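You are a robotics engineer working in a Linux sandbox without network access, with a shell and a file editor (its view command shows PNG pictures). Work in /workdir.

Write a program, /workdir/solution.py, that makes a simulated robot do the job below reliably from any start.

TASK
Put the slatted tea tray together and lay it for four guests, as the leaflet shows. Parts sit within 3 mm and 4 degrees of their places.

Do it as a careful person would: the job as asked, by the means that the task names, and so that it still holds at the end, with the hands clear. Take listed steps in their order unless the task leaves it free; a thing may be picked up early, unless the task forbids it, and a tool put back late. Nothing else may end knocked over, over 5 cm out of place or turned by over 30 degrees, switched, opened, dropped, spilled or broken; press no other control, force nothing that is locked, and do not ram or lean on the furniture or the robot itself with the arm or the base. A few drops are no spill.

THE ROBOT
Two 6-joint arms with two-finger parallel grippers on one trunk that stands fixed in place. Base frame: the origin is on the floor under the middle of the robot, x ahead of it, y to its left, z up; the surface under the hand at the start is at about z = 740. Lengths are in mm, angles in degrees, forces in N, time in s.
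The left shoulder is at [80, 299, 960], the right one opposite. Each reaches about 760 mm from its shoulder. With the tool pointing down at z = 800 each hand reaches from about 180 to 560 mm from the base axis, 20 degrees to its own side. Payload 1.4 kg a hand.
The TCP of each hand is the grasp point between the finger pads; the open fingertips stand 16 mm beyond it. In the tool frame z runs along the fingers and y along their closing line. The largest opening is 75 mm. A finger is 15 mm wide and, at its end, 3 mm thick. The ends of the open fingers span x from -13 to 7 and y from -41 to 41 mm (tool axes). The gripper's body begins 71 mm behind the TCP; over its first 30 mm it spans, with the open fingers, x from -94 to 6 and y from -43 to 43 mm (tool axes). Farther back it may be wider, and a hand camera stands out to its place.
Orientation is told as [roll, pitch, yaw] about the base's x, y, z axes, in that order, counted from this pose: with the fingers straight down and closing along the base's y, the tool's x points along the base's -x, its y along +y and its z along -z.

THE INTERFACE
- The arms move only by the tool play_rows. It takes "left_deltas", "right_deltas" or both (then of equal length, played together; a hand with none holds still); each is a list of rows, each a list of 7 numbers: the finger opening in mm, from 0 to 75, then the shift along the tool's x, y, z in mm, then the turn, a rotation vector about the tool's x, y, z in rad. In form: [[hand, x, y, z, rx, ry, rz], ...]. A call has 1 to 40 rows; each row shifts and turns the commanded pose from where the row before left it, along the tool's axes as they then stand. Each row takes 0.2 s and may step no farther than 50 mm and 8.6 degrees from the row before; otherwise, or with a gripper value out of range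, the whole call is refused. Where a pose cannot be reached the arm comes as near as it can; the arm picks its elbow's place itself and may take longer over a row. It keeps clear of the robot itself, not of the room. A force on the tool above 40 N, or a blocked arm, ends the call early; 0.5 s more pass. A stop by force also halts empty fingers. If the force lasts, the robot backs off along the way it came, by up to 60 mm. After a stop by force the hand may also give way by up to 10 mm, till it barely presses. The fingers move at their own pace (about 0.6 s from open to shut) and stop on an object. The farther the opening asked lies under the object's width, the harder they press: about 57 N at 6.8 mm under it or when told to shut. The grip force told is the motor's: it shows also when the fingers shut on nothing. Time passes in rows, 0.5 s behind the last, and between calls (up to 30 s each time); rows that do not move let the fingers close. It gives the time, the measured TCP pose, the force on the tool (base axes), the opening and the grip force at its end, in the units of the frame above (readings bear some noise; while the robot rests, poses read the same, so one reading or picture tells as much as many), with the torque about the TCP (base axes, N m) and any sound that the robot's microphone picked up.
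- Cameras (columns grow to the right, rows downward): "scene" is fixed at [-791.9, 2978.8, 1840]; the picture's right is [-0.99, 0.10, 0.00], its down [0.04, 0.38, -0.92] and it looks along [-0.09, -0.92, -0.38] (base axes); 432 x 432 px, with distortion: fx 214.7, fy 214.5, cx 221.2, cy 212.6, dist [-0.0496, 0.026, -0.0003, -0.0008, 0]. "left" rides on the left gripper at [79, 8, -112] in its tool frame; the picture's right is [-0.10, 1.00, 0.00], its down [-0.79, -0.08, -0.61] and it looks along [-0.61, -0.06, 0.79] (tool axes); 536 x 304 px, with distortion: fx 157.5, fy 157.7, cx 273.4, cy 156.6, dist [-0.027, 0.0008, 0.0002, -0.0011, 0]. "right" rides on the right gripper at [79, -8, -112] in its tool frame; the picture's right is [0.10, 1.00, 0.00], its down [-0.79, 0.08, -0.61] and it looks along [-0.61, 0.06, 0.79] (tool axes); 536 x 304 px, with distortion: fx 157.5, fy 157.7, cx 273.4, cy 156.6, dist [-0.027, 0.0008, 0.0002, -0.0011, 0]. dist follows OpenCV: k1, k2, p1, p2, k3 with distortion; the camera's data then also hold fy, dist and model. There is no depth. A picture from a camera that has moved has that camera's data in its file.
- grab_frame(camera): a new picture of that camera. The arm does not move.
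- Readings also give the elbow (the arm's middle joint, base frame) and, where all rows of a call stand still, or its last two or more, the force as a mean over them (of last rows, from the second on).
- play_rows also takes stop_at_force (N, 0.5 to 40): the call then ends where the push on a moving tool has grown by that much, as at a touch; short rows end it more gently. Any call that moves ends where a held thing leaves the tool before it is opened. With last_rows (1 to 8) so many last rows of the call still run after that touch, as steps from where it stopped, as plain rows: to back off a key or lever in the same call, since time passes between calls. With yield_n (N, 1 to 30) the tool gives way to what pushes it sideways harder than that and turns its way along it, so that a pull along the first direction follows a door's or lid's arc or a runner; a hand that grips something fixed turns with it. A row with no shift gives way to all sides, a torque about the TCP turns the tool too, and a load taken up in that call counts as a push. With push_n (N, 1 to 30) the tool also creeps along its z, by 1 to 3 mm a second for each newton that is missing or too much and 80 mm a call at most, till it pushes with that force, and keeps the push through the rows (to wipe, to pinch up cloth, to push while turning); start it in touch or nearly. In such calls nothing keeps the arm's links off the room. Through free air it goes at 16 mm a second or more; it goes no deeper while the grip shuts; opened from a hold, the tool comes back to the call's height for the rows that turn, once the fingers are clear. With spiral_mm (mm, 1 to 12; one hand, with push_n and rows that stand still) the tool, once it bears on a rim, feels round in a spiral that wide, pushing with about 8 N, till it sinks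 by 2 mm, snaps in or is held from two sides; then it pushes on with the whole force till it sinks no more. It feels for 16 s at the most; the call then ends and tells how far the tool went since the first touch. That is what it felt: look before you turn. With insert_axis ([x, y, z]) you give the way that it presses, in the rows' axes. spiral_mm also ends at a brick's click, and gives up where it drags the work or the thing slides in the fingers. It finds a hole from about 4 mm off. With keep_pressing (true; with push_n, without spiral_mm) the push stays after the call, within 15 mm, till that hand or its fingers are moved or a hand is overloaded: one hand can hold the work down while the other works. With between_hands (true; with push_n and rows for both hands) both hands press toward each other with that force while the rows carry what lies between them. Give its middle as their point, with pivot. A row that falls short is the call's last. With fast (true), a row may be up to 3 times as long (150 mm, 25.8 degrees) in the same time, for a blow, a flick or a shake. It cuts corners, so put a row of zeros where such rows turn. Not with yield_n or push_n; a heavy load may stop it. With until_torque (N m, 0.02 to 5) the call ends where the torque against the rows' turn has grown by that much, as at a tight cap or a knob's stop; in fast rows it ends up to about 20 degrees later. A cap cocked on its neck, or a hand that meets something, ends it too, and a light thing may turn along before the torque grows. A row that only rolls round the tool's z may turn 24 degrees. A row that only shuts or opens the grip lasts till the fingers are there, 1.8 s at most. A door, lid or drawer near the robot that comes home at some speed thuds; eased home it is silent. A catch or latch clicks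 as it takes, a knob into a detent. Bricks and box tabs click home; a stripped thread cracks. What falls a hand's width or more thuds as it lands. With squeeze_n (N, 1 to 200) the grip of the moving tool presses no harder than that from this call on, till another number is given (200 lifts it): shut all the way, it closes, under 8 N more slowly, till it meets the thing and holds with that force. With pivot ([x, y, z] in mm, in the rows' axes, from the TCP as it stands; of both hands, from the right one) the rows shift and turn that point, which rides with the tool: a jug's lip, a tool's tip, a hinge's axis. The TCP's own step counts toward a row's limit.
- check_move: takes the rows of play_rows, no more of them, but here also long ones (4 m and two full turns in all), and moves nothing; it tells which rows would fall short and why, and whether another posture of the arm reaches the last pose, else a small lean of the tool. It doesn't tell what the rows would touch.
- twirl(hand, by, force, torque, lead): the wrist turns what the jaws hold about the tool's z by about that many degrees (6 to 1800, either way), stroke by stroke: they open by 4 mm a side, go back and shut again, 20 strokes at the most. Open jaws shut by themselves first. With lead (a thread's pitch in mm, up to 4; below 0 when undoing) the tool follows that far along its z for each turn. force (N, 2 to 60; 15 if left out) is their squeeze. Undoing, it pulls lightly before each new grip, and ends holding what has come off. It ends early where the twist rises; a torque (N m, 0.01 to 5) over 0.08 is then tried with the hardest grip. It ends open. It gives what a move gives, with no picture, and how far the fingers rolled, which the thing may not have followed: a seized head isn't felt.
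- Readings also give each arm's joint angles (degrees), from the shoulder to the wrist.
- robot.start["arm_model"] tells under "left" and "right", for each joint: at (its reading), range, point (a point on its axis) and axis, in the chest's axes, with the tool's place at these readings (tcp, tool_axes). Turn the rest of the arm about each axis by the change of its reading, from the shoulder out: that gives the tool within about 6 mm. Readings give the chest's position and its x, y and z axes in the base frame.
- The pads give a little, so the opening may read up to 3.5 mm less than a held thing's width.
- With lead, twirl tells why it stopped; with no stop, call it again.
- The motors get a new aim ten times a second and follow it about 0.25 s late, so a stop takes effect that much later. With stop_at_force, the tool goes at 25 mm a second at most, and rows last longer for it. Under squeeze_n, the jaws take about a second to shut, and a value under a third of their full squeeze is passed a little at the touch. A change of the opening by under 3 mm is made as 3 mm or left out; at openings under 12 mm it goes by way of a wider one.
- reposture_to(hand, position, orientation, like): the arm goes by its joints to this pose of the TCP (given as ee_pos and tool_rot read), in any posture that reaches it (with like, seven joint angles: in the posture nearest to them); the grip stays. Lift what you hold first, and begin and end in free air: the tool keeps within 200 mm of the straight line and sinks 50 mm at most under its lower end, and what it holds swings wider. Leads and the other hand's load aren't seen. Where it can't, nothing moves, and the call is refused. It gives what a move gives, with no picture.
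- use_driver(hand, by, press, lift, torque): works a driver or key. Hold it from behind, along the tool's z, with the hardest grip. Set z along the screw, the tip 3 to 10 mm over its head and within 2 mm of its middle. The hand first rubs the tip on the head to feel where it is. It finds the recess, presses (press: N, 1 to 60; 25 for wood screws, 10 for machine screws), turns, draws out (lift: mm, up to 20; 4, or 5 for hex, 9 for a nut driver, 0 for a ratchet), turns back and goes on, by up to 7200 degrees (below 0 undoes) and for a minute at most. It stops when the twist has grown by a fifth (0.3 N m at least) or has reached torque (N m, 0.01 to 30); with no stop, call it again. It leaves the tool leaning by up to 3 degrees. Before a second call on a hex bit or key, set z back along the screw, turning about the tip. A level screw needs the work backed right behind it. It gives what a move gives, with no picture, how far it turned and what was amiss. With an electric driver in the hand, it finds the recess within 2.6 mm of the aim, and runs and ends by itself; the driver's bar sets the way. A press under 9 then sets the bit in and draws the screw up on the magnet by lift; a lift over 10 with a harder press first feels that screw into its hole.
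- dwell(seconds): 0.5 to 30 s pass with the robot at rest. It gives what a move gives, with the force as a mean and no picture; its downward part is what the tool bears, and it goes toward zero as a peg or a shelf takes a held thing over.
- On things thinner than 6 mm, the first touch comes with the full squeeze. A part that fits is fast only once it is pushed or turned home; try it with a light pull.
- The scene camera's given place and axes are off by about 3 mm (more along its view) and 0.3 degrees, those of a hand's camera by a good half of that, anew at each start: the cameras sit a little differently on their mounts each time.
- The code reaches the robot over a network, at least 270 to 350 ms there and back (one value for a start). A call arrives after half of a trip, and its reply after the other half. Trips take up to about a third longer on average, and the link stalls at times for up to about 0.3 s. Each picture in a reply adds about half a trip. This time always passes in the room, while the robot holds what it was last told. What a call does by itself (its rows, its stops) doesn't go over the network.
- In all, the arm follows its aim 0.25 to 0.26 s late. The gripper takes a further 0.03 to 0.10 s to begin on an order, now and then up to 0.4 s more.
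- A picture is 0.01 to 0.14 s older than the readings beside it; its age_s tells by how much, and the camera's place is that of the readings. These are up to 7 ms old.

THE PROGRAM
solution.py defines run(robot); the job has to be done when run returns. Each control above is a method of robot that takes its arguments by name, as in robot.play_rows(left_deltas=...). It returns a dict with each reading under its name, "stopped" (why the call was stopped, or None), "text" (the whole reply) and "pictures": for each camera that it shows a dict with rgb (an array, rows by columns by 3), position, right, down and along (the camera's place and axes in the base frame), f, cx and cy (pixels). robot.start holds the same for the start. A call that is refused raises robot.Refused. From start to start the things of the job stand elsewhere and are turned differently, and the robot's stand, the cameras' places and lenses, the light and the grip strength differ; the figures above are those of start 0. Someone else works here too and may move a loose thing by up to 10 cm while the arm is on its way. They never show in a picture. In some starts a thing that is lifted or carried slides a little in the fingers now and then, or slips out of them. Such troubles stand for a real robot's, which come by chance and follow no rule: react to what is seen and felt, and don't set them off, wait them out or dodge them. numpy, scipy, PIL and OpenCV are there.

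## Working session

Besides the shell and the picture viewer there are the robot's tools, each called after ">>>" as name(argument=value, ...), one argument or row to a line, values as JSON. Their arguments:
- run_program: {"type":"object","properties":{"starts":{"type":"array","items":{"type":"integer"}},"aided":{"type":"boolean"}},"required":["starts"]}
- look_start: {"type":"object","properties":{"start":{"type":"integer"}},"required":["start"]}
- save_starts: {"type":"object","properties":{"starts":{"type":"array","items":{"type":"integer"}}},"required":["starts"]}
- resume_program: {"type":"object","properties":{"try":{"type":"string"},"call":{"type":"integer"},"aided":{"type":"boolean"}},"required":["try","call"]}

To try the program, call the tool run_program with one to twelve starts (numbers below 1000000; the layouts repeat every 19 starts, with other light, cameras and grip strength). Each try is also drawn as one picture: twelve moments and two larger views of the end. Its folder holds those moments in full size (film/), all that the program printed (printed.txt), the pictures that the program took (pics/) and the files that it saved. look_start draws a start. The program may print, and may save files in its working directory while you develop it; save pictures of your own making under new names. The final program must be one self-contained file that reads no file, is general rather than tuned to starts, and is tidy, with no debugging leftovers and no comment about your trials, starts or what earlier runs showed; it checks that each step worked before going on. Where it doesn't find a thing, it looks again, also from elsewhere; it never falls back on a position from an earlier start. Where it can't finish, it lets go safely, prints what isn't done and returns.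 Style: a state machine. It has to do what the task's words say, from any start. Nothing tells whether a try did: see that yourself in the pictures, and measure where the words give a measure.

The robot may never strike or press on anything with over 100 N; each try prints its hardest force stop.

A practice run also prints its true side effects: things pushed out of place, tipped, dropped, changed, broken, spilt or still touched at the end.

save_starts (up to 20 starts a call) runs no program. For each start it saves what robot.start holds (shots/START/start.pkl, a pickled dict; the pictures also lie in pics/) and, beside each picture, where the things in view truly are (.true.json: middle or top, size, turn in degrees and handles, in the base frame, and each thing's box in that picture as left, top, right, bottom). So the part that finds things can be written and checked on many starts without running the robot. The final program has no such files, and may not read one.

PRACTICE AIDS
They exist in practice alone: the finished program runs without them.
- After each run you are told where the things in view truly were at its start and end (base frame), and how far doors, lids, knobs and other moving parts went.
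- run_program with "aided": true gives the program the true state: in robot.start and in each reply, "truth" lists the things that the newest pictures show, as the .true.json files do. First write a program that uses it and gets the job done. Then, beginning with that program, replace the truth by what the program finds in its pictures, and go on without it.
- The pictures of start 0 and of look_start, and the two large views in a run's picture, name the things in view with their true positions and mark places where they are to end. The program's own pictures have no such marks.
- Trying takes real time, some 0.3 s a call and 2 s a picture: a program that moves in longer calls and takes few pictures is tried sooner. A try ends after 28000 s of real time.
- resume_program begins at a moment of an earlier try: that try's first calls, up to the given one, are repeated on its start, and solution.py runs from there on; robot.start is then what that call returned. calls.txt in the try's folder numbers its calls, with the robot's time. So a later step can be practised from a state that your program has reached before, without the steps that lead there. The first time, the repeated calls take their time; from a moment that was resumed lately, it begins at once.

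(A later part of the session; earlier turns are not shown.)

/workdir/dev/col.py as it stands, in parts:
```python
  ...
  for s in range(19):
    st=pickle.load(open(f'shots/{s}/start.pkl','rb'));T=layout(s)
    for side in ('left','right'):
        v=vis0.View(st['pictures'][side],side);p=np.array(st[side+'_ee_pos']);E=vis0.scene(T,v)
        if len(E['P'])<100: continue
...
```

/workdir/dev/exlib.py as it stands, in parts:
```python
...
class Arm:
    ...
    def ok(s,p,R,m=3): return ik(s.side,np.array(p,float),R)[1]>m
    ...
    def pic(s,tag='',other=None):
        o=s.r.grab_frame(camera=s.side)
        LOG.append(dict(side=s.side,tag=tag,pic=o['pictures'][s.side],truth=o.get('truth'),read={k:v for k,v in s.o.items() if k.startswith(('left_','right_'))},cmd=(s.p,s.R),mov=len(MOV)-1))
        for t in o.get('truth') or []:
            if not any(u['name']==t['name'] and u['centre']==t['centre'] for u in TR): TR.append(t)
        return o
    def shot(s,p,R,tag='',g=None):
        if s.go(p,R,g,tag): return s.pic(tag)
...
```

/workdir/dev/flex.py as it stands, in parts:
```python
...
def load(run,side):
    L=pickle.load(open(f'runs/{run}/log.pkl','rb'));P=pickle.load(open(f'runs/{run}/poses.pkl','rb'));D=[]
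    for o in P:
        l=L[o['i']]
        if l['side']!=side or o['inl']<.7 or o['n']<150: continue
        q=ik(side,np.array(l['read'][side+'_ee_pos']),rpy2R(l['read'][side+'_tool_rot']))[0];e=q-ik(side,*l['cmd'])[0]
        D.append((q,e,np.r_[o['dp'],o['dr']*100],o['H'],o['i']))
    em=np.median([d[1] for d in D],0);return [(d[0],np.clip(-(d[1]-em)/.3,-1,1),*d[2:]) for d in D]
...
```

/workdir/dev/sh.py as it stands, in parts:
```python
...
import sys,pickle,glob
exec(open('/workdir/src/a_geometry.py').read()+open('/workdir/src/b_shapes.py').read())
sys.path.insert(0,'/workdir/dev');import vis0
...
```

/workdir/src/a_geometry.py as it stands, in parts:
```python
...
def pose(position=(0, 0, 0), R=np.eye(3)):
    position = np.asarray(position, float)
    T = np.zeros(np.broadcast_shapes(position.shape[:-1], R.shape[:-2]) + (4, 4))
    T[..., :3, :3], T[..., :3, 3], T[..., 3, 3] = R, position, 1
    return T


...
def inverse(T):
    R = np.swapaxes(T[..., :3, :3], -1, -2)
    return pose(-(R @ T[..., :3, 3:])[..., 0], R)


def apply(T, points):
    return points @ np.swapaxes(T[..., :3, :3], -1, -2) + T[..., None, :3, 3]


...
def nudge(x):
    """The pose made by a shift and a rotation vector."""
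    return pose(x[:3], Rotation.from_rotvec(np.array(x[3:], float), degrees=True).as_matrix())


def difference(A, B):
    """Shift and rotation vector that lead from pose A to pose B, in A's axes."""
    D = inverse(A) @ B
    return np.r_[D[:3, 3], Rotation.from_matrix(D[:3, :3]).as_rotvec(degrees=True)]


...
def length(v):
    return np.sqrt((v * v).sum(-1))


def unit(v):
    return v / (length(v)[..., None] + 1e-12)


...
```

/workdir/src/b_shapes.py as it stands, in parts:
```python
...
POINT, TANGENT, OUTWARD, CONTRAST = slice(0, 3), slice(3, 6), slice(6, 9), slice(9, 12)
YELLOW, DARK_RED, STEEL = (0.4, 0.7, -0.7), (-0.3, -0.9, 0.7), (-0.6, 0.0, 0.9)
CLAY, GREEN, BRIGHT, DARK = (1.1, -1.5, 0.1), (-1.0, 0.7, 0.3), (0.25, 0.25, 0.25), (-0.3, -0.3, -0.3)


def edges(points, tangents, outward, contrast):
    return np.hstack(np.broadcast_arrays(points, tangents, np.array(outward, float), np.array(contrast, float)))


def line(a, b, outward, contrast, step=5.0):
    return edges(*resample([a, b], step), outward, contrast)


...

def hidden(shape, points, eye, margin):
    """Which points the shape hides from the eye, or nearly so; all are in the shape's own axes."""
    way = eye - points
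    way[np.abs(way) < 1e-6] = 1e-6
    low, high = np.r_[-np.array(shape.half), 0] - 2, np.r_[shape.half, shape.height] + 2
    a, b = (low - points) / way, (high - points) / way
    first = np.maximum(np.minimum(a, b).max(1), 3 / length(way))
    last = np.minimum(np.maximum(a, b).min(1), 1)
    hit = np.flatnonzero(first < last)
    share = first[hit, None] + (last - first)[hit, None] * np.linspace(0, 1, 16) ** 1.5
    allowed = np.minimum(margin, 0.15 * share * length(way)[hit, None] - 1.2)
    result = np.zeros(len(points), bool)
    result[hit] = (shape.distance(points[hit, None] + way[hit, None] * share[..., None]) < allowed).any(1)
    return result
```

View /workdir/v/a.png

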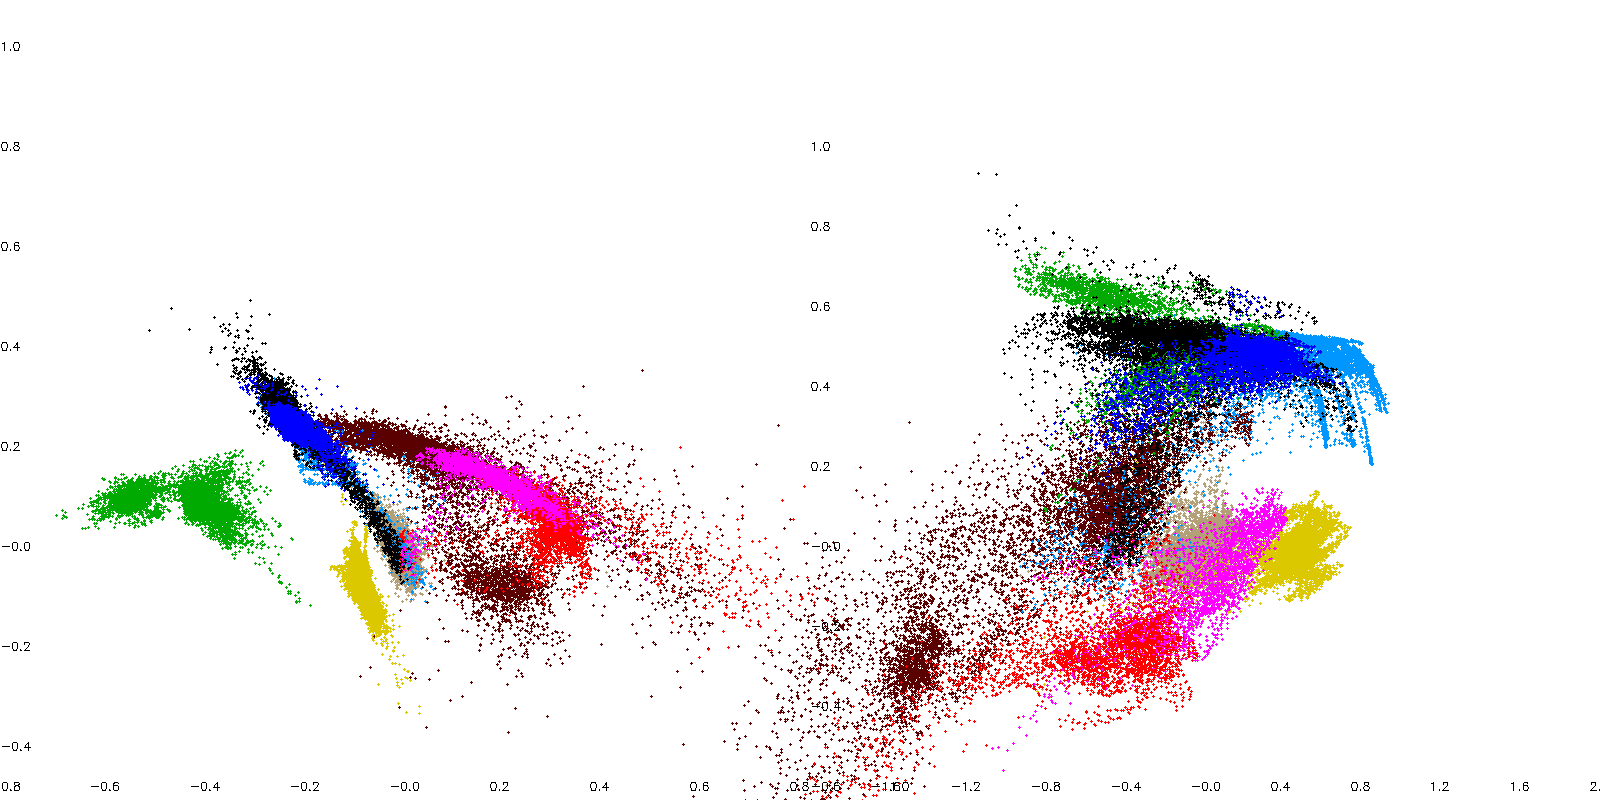

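```bash
cd /workdir
python3 - <<'E'
import re
p='/workdir/src/b_shapes.py';s=open(p).read()
s=s.replace('''CLAY, GREEN, BRIGHT, DARK = (1.1, -1.5, 0.1), (-1.0, 0.7, 0.3), (0.25, 0.25, 0.25), (-0.3, -0.3, -0.3)
''','''CLAY, GREEN, BRIGHT, DARK = (1.1, -1.5, 0.1), (-1.0, 0.7, 0.3), (0.25, 0.25, 0.25), (-0.3, -0.3, -0.3)
COLOUR = {YELLOW: "yellow", DARK_RED: "red", STEEL: "grey", CLAY: "red", GREEN: "green", DARK: "grey"}
''')
s=s.replace('''def hidden(shape, points, eye, margin):''','''class Gripper:
    """A gripper in its tool frame; the right one mirrors the left. A section is (z, least x, most x, least y, most y)."""
    contrast = DARK

    def __init__(self, sign):
        self.sign = sign

    def solids(self, opening):
        """Both fingers, the rack, the body, the wrist and the camera, each as the corners of a run of sections."""
        h = opening / 2
        finger = np.array([(16, -5, 7, h, h + 2.5), (-11.5, -23, 7, h, h + 7.6), (-53, -53, 7, h, h + 25.5),
                           (-71, -94, 7, h, h + 25.5)])
        solids = [finger, finger * (1, 1, 1, -1, -1), [(-63.5, -12, 6, h - 35, h), (-75, -12, 6, h - 35, h)],
                  [(-72, -94, 6, -37, 43), (-92, -94, 6, -37, 43), (-135, -76, -12, -32, 32)],
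                  [(-135, -80, -8, -36, 36), (-215, -105, 5, -50, 50)],
                  [(-100, 64, 86, -8, 24), (-118, 64, 96, -8, 24), (-145, -10, 80, -16, 24)]]
        return [np.array([[(x0, y0, z), (x1, y0, z), (x1, y1, z), (x0, y1, z)] for z, x0, x1, y0, y1 in solid])
                * (1, self.sign, 1) for solid in solids]

    def cloud(self, opening):
        """Points all over the surface, denser towards the fingertips."""
        points = []
        for solid in self.solids(opening):
            for a, b in zip(solid, solid[1:]):
                step = 5 if a[0, 2] > 0 else 12 if a[0, 2] > -50 else 22
                for share in np.linspace(0, 1, int(abs(a[0, 2] - b[0, 2]) / step) + 2):
                    ring = a + (b - a) * share
                    points += [np.linspace(p, q, int(length(p - q) / step) + 1, endpoint=False)
                               for p, q in zip(ring, np.roll(ring, -1, 0))]
        return np.unique(np.vstack(points).round(1), axis=0)

    def outline(self, eye):
        """What the hand's own camera sees of the wide open gripper."""
        E = np.vstack([line(a, b, outward, DARK, 3.0) for a, b, outward in GRIPPER_EDGES])
        E[:, 1:9:3] *= self.sign
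        return E

    def distance(self, P):
        return np.full(P.shape[:-1], np.inf)


GRIPPER_EDGES = (
    ((7, -40.2, 13), (7, -44.7, -9), (0, -1, 0)), ((7, -46.2, -14), (7, -62.2, -52.5), (0, -1, 0)),
    ((7, 40.2, 13), (7, 44.4, -9), (0, 1, 0)), ((7, 45.9, -14), (7, 60.0, -48), (0, 1, 0)),
    ((7, 60.9, -53), (7, 61.3, -68), (0, 1, 0)),
    ((-6, -37.5, 8.5), (-42, -37.5, -41), (0, 1, 0)), ((-8, 37.5, 5), (-32, 37.5, -31), (0, -1, 0)),
    ((6, 6, -63.9), (6, 24, -63.9), (0, 0, 1)), ((6, 2.7, -67), (6, 2.8, -73), (0, -1, 0)),
    ((4, -18, -73.7), (4, 0, -73.9), (0, 0, 1)),
    ((7, -39.6, 15.5), (7, -38, 15.5), (0, 0, 1)), ((7, 39.6, 15.5), (7, 38, 15.5), (0, 0, 1)),
    ((3, -61, -62.5), (-28, -61, -62.5), (0, -1, 0)), ((3, 62, -71), (-22, 62, -71), (0, 1, 0)))


def hidden(shape, points, eye, margin):''')
open(p,'w').write(s)
E
cat > src/c_vision.py <<'E'

# ------------------------------------------------------------------------------------------------------------ vision

WOOD = np.array([128.0, 112.0, 92.0], np.float32)


def chroma(rgb):
    """Redness (against green) and coolness (blue against red) of each pixel."""
    r, g, b = np.moveaxis(np.log(rgb), -1, 0)
    return r - g + 0.85 * (b - g), b - r


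class Picture:
    """A hand camera's picture, with its colours balanced on the table's wood and the gripper masked out."""

    def __init__(self, shot, wood):
        self.focal, self.middle = np.array([shot["f"], shot["fy"]]), np.array([shot["cx"], shot["cy"]])
        self.distortion = np.array(shot["dist"], float)
        rgb = shot["rgb"].astype(np.float32)
        self.size = np.array(rgb.shape[1::-1])
        soft = cv2.GaussianBlur(rgb, (0, 0), 1.0) + 2
        redness, coolness = chroma(soft)
        brown = (np.abs(redness + 0.025) < 0.07) & (np.abs(coolness + 0.4) < 0.27)
        self.wood = np.median(soft[brown], 0) if brown.sum() > 1500 else wood
        self.rgb = cv2.GaussianBlur(rgb, (0, 0), 0.6) * (WOOD / self.wood)
        redness, coolness = chroma(soft / self.wood)
        self.light = soft[..., 1] / self.wood[1]
        self.colours = {"red": (redness > 0.09) & (coolness < 0.45),
                        "yellow": (redness < -0.07) & (coolness < 0.2) & (self.light > 0.9),
                        "green": (redness < -0.15) & (coolness > 0.22),
                        "grey": (np.abs(redness) < 0.09) & (coolness > 0.25),
                        "wood": (np.abs(redness) < 0.06) & (np.abs(coolness) < 0.2) & (self.light > 0.45)}
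        self.blind = np.zeros(rgb.shape[:2], np.uint8)

    def project(self, Q):
        xy = Q[..., :2] / np.maximum(Q[..., 2:], 1.0)
        k1, k2, p1, p2, k3 = self.distortion
        x, y = xy[..., 0], xy[..., 1]
        r2 = np.minimum(x * x + y * y, 8)
        bend = np.stack([2 * p1 * x * y + p2 * (r2 + 2 * x * x), p1 * (r2 + 2 * y * y) + 2 * p2 * x * y], -1)
        return (xy * (1 + r2 * (k1 + r2 * (k2 + r2 * k3)))[..., None] + bend) * self.focal + self.middle

    def rays(self, pixels):
        rays = np.c_[(pixels - self.middle) / self.focal, np.ones(len(pixels))] * 100
        for _ in range(6):
            rays[:, :2] += (pixels - self.project(rays)) / self.focal * 100
        return unit(rays)

    def paint(self, image, Q, value):
        """Fill the convex hull of points, given in the camera's axes."""
        Q = Q[Q[:, 2] > 10]
        if len(Q) > 2:
            corners = np.clip(self.project(Q), -3000, 3000).round().astype(np.int32)
            cv2.fillConvexPoly(image, cv2.convexHull(corners), value)

    def mask(self, solids):
        for solid in solids:
            for a, b in zip(solid, solid[1:]):
                self.paint(self.blind, np.vstack([a, b]), 1)
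        self.blind = cv2.dilate(self.blind, np.ones((7, 7), np.uint8))

    def lookup(self, image, pixels):
        at = np.clip(pixels.round(), 0, self.size - 1).astype(int)
        return image[at[..., 1], at[..., 0]]

    def shows(self, Q):
        pixels = self.project(Q)
        inside = (Q[:, 2] > 20) & (pixels > 3).all(1) & (pixels < self.size - 4).all(1)
        return inside & (self.lookup(self.blind, pixels) == 0)

    def steps(self, pixels, normals, contrast, reach):
        """The three likeliest colour steps along each normal: their offsets and their heights."""
        offsets = np.arange(-reach - 1, reach + 1.01, 0.5)
        across = pixels[:, None] + offsets[:, None] * normals[:, None]
        along = normals[:, None, ::-1] * (1, -1)
        colours = sum(cv2.remap(self.rgb, (across + k * along).astype(np.float32), None, cv2.INTER_CUBIC,
                                borderMode=cv2.BORDER_REPLICATE) for k in (-1, 0, 1)) / 3
        profile = (colours * contrast[:, None]).sum(2)
        fall = profile[:, :-2] - profile[:, 2:]
        before, here, after = fall[:, :-2], fall[:, 1:-1], fall[:, 2:]
        height = np.where((here >= before) & (here > after) & (here > 2.5), here, 0)
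        place = offsets[2:-2] + 0.25 * (before - after) / np.minimum(before - 2 * here + after, -1e-6)
        best = np.argsort(-np.sqrt(height) / (1 + (offsets[2:-2] / reach) ** 2), axis=1)[:, :3]
        return np.take_along_axis(place * (height > 0), best, 1), np.take_along_axis(height, best, 1)


class Sighting:
    """A shape at a pose in the camera's axes, and how well the picture bears it out."""

    def __init__(self, shape, seen):
        self.shape, self.seen = shape, seen
        self.eye = inverse(seen)[:3, 3]
        self.edges = shape.outline(self.eye)

    def trace(self, picture, others):
        """Keep the edges in view, and find how they move in the picture when the shape moves."""
        E = self.edges
        Q = apply(self.seen, E[:, POINT])
        keep = picture.shows(Q)
        if not isinstance(self.shape, Gripper):
            keep &= ~hidden(self.shape, E[:, POINT], self.eye, -0.7)
        for shape, back in others:
            if keep.any():
                keep[keep] = ~hidden(shape, apply(back, Q[keep]), back[:3, 3], 1.5)
        self.share = keep.mean()
        self.edges, Q = E[keep], Q[keep]
        E = self.edges
        self.pixels = picture.project(Q)
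        slope = np.stack([picture.project(Q + 0.01 * axis) - self.pixels for axis in self.seen[:3, :3].T], -1) * 100
        along, outward = (slope @ E[:, TANGENT, None])[..., 0], (slope @ E[:, OUTWARD, None])[..., 0]
        self.normals = unit(along[:, ::-1] * (1, -1))
        self.normals *= np.where((self.normals * outward).sum(1) < 0, -1, 1)[:, None]
        self.flow = np.concatenate([slope, np.radians(np.cross(E[:, None, POINT], slope))], -1)
        self.jacobian = (self.normals[:, None] @ self.flow)[:, 0]
        self.weight = np.minimum(1, 1.3 * length(along))

    def judge(self, picture, offset, weight, found):
        """Sum the edges up into what they say about the pose, and into the share that agrees in the worst direction."""
        J = self.jacobian
        self.information, self.pull = J.T @ (J * weight[:, None]), J.T @ (weight * offset)
        self.amount = self.weight.sum()
        planar = J[:, [0, 1, 5]] * (1, 1, 60 / max(self.shape.half)) if hasattr(self.shape, "half") else J[:, :3]
        whole, agreeing = (planar.T @ (planar * w[:, None]) + 0.3 * np.eye(3) for w in (self.weight, self.weight * found))
        self.support = np.linalg.eigvals(np.linalg.solve(whole, agreeing)).real.min()
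        self.agreement = (self.weight * found).sum() / (self.amount + 1e-6)
        colour = picture.colours[COLOUR[self.shape.contrast]]
        border = (self.edges[:, CONTRAST] == self.shape.contrast).all(1)
        inside, outside = (picture.lookup(colour, (self.pixels + d * self.normals)[border]) for d in (-2.5, 3))
        self.inside, self.outside = (a.sum() / (len(a) + 1e-6) for a in (inside, outside))

    @property
    def good(self):
        return self.amount > 6 and self.support > 0.33 and self.agreement > 0.5


def rough_alignment(picture, sightings, covariance):
    """The likely motion that best lays the outlines round patches of their own colour."""
    root = np.linalg.cholesky(covariance + 1e-6 * np.eye(len(covariance)))
    rng, probes = np.random.default_rng(0), []
    stride = 1 + sum(len(s.pixels) for s in sightings) // 250
    for i, s in enumerate(sightings):
        image = cv2.blur(picture.colours[COLOUR[s.shape.contrast]].astype(np.float32), (5, 5))
        probes.append((image, s.pixels[::stride], s.normals[::stride], s.flow[::stride] @ root[6 * i:6 * i + 6]))
    flow = np.vstack([p[3].reshape(-1, len(root)) for p in probes])
    axes = np.linalg.svd(flow, full_matrices=False)[2][:6].T
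    best = np.zeros((1, axes.shape[1]))
    for count, spread in ((1500, 1.0), (600, 0.3), (400, 0.12)):
        tries = np.vstack([best, best[rng.integers(len(best), size=count)] + spread * rng.normal(size=(count, best.shape[1]))])
        score = -0.6 * (tries ** 2).sum(1)
        for image, pixels, normals, flow in probes:
            moved = pixels + np.moveaxis(flow @ axes @ tries.T, -1, 0)
            score += (picture.lookup(image, moved - 2.5 * normals) - picture.lookup(image, moved + 2.5 * normals)).sum(1)
        best = tries[np.argsort(-score)[:12]]
    return root @ axes @ best[0]


def align(picture, guesses, covariance, others=()):
    """Fit outlines to a picture. Guesses and others are (shape, pose in the camera's axes); others only hide things."""
    n = len(guesses)
    x = np.zeros(6 * n)

    def traced():
        sightings = [Sighting(shape, seen @ nudge(x[6 * i:6 * i + 6])) for i, (shape, seen) in enumerate(guesses)]
        backs = [(s.shape, inverse(s.seen)) for s in sightings] + [(shape, inverse(seen)) for shape, seen in others]
        for i, s in enumerate(sightings):
            s.trace(picture, backs[:i] + backs[i + 1:])
        return sightings, np.concatenate([np.full(len(s.pixels), i) for i, s in enumerate(sightings)])

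    sightings, owner = traced()
    if len(owner) < 6:
        for s in sightings:
            s.judge(picture, *np.zeros((3, len(s.pixels))))
        return sightings
    blocks = covariance.reshape(n, 6, n, 6)[np.arange(n), :, np.arange(n)]
    doubt = np.concatenate([np.sqrt(((s.jacobian @ b) * s.jacobian).sum(1)) for s, b in zip(sightings, blocks)])
    if np.median(doubt) > 3:
        x = rough_alignment(picture, sightings, covariance)
        sightings, owner = traced()
    for stage, width in enumerate((np.clip(np.percentile(doubt, 90), 1.5, 3.5), 1.2)):
        if stage:
            sightings, owner = traced()
        if not len(owner):
            break
        J, pixels, normals, density = (np.concatenate([getattr(s, a) for s in sightings])
                                       for a in ("jacobian", "pixels", "normals", "weight"))
        contrast = np.vstack([s.edges[:, CONTRAST] for s in sightings])
        places, heights = picture.steps(pixels, normals, contrast, round(2.5 * width))
        trust = (heights / (heights + 5)) ** 2 * np.sqrt(heights / (heights.max(1, keepdims=True) + 1e-6))
        full = np.zeros((len(J), n, 6))
        full[np.arange(len(J)), owner] = J
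        full, start = full.reshape(len(J), -1), x.copy()
        for blur in np.geomspace(width, 0.7, 9):
            miss = places - (full @ (x - start))[:, None]
            likely = trust / (1 + (miss / blur) ** 2 / 3) ** 3
            offset = (likely * places).sum(1) / (likely.sum(1) + 1e-9)
            weight = density * likely.sum(1) / (likely.sum(1) + 0.15) / blur ** 2
            information = full.T @ (full * weight[:, None])
            x = covariance @ np.linalg.solve(np.eye(6 * n) + information @ covariance,
                                             full.T @ (weight * offset) + information @ start)
    for i, s in enumerate(sightings):
        if not len(owner):
            s.judge(picture, *np.zeros((3, 0)))
            continue
        own = owner == i
        found = ((np.abs(miss[own]) < 0.8 + 0.4 * length(J[own, :3])[:, None]) & (heights[own] > 3)).any(1)
        s.judge(picture, offset[own], weight[own], found)
        s.fitted = s.seen @ nudge((x - start)[6 * i:6 * i + 6])
    return sightings

E
cat > dev/lib.py <<'E'
import sys,pickle,glob,json,time
for _f in sorted(glob.glob('/workdir/src/[a-y]_*.py')): exec(compile(open(_f).read(),_f,'exec'))
np.set_printoptions(linewidth=220,suppress=True,precision=2)
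NAME={'clay teapot':TEAPOT,'clay teapot lid':LID,'tasting cup':CUP,'tea pitcher':PITCHER,'tea sieve':SIEVE,'slat':SLAT,'drip pan':PAN,'tea tray frame':FRAME}
def layout(s):
    th={}
    for c in ['scene','left','right']:
        for t in json.load(open(f'/workdir/shots/{s}/pics/000_{c}.true.json'))['things']: th[(t['name'],tuple(t['centre']))]=t
    return list(th.values())
def canvas(pic,sc=3): return cv2.resize((255*np.clip(pic.rgb/230,0,1)**.75).astype(np.uint8)[:,:,::-1],None,fx=sc,fy=sc,interpolation=cv2.INTER_CUBIC)
def dots(im,uv,col,sc=3):
    for u in uv: cv2.circle(im,tuple(((u+.5)*sc*8-4).astype(int)),9,col,-1,cv2.LINE_AA,3)
def overlay(im,s,col=None,sc=3): dots(im,s.pixels+s.normals*(s.jacobian@difference(s.seen,getattr(s,'fitted',s.seen)))[:,None],col or((0,255,0) if s.good else (0,0,255)),sc)
E
cat > dev/gfit.py <<'E'
from lib import *
import lib
M={'left':pose([79.1,7.9,-112.1],Rotation.from_rotvec([-28.45,-31.37,91.76],degrees=True).as_matrix()),'right':pose([78.9,-7.8,-111.05],Rotation.from_rotvec([-30.57,-27.71,81.1],degrees=True).as_matrix())}
P=[]
for s in range(19):
    st=pickle.load(open(f'shots/{s}/start.pkl','rb'))
    for side in M: P.append((side,Picture(st['pictures'][side],WOOD)))
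GE=[[np.array(a,float) for a in e] for e in GRIPPER_EDGES]
for it in range(6):
    lib.GRIPPER_EDGES=GE;X=[];res=[[] for e in GE];ns=[len(line(*e,DARK,3.)) for e in GE];own=np.repeat(np.arange(len(GE)),ns);ag=[]
    for side,p in P:
        sg=1 if side=='left' else -1;g=Gripper(sg);s=align(p,[(g,inverse(M[side]))],np.diag([2,2,2,.15,.15,.15])**2)[0];x=difference(inverse(M[side]),s.fitted);X.append(x*[1,sg,1,sg,1,sg]);ag.append(s.agreement)
        s=Sighting(g,s.fitted);s.trace(p,[]);pl,h=p.steps(s.pixels,s.normals,s.edges[:,CONTRAST],3);k=np.argmax(h/(1+pl**2),1);o=pl[np.arange(len(k)),k]/(s.jacobian[:,:3]*s.edges[:,OUTWARD]).sum(1);ok=h[np.arange(len(k)),k]>5
        for j in range(len(GE)): res[j]+=[(t,a) for t,a,b in zip((np.arange(ns[j])+.5)/ns[j],o[own==j],ok[own==j]) if b]
    X=np.array(X);print(X[::2].mean(0),X[1::2].mean(0),X.std(0),np.mean(ag).round(2),np.min(ag).round(2))
    for j,e in enumerate(GE):
        t,o=np.array(res[j]).T;a,b=(np.median(o[t<=.5]),np.median(o[t>=.5]));e[0]+=e[2]*(1.3*a-.3*b);e[1]+=e[2]*(1.3*b-.3*a)
        if it==5: print(tuple(e[0].round(1).tolist()),tuple(e[1].round(1).tolist()),tuple(e[2].astype(int).tolist()),round(len(o)/ns[j]/38,2),(1.48*np.median(np.abs(o))).round(2))
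        m=X.mean(0)[:3];e[0]+=m;e[1]+=m
print(X[:,:3].T.round(1))
side,p=P[4];s=align(p,[(Gripper(1),inverse(M[side]))],np.diag([2,2,2,.15,.15,.15])**2)[0];im=canvas(p,4);overlay(im,s,sc=4);p.mask([apply(inverse(M[side])@nudge(X[4]),a) for a in Gripper(1).solids(75)[:4]]);c=cv2.findContours(cv2.resize(p.blind,None,fx=4,fy=4,interpolation=0),0,1)[0];cv2.drawContours(im,c,-1,(255,0,0));cv2.imwrite('v/a.png',im[440:,560:1680])
E
python3 dev/gfit.py
```

```text
[-0.65 -0.06  1.93  0.01 -0.01 -0.06] [-1.61  0.4   3.   -0.1   0.06 -0.05] [1.55 1.04 1.86 0.08 0.06 0.04] 0.85 0.7
[ 0.39 -0.14 -0.46  0.02 -0.02 -0.01] [-0.46  0.15  0.42 -0.03 -0.   -0.05] [1.53 1.05 1.85 0.07 0.04 0.04] 0.92 0.75
[ 0.42 -0.13 -0.44  0.03 -0.02  0.01] [-0.43  0.15  0.44 -0.02  0.   -0.03] [1.53 1.06 1.85 0.07 0.04 0.04] 0.93 0.75
[ 0.42 -0.14 -0.44  0.03 -0.02  0.01] [-0.42  0.14  0.43 -0.02  0.   -0.03] [1.53 1.06 1.85 0.07 0.04 0.05] 0.93 0.75
[ 0.42 -0.14 -0.44  0.03 -0.02  0.02] [-0.42  0.14  0.43 -0.02  0.   -0.03] [1.53 1.06 1.85 0.07 0.04 0.05] 0.93 0.75
[ 0.43 -0.14 -0.44  0.03 -0.02  0.02] [-0.42  0.14  0.44 -0.02  0.   -0.02] [1.53 1.06 1.85 0.07 0.04 0.05] 0.93 0.75
(5.8, -40.8, 15.4) (5.8, -44.7, -6.6) (0, -1, 0) 0.86 0.17
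(5.8, -46.0, -11.6) (5.8, -62.1, -50.1) (0, -1, 0) 0.88 0.14
(5.8, 40.9, 15.4) (5.8, 44.8, -6.6) (0, 1, 0) 0.95 0.13
(5.8, 46.1, -11.6) (5.8, 60.2, -45.6) (0, 1, 0) 0.96 0.09
(5.8, 61.4, -50.6) (5.8, 61.4, -65.6) (0, 1, 0) 0.88 0.06
(-7.2, -36.5, 10.9) (-43.2, -37.1, -38.6) (0, 1, 0) 0.89 0.19
(-9.2, 36.9, 7.4) (-33.2, 37.5, -28.6) (0, -1, 0) 0.96 0.17
(4.8, 6.2, -61.6) (4.8, 24.2, -61.5) (0, 0, 1) 1.0 0.08
(4.8, 2.3, -64.6) (4.8, 2.6, -70.6) (0, -1, 0) 1.0 0.13
(2.8, -17.8, -71.3) (2.8, 0.2, -71.3) (0, 0, 1) 1.0 0.1
(5.8, -39.4, 16.9) (5.8, -37.8, 16.9) (0, 0, 1) 0.87 0.37
(5.8, 39.8, 16.9) (5.8, 38.2, 16.9) (0, 0, 1) 0.92 0.29
(1.8, -63.6, -60.1) (-29.2, -63.4, -60.1) (0, -1, 0) 0.86 0.18
(1.8, 62.2, -68.6) (-23.2, 62.1, -68.6) (0, 1, 0) 0.89 0.11
[[ 0.3 -0.9 -1.8 -0.8  2.  -1.7 -0.6 -1.2  0.3  0.5  1.4 -1.8  1.3 -4.8 -2.3 -1.4  1.1  1.3  0.2  0.  -0.6  1.   2.2  0.2 -0.4 -1.5 -1.7  0.6  0.8  1.5  1.2 -2.2  0.9  0.7  2.   2.5  1.7 -0.1]
 [-0.9  1.6  0.4  1.7 -0.3  0.2 -0.3 -0.3 -1.1 -0.6  1.1 -1.6  0.1  0.3  1.   0.  -0.7 -1.6 -0.6 -2.8 -0.2  0.2 -0.6  0.1 -1.9  0.5  0.   1.3  1.3  1.3  0.7  1.2 -0.4  1.3  1.4 -0.6 -1.6  0.3]
 [-1.   2.5  1.9  1.8 -2.   0.1  0.1 -0.2 -2.7 -2.  -1.1  2.1 -0.3  3.1  0.5  1.5  1.4 -2.1  0.9  0.3  1.6 -1.5 -0.2 -1.3 -0.9  4.1  3.1  0.7 -1.9 -0.  -2.1  3.4 -1.9 -1.5 -2.3  0.1 -1.5 -2.8]]
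```

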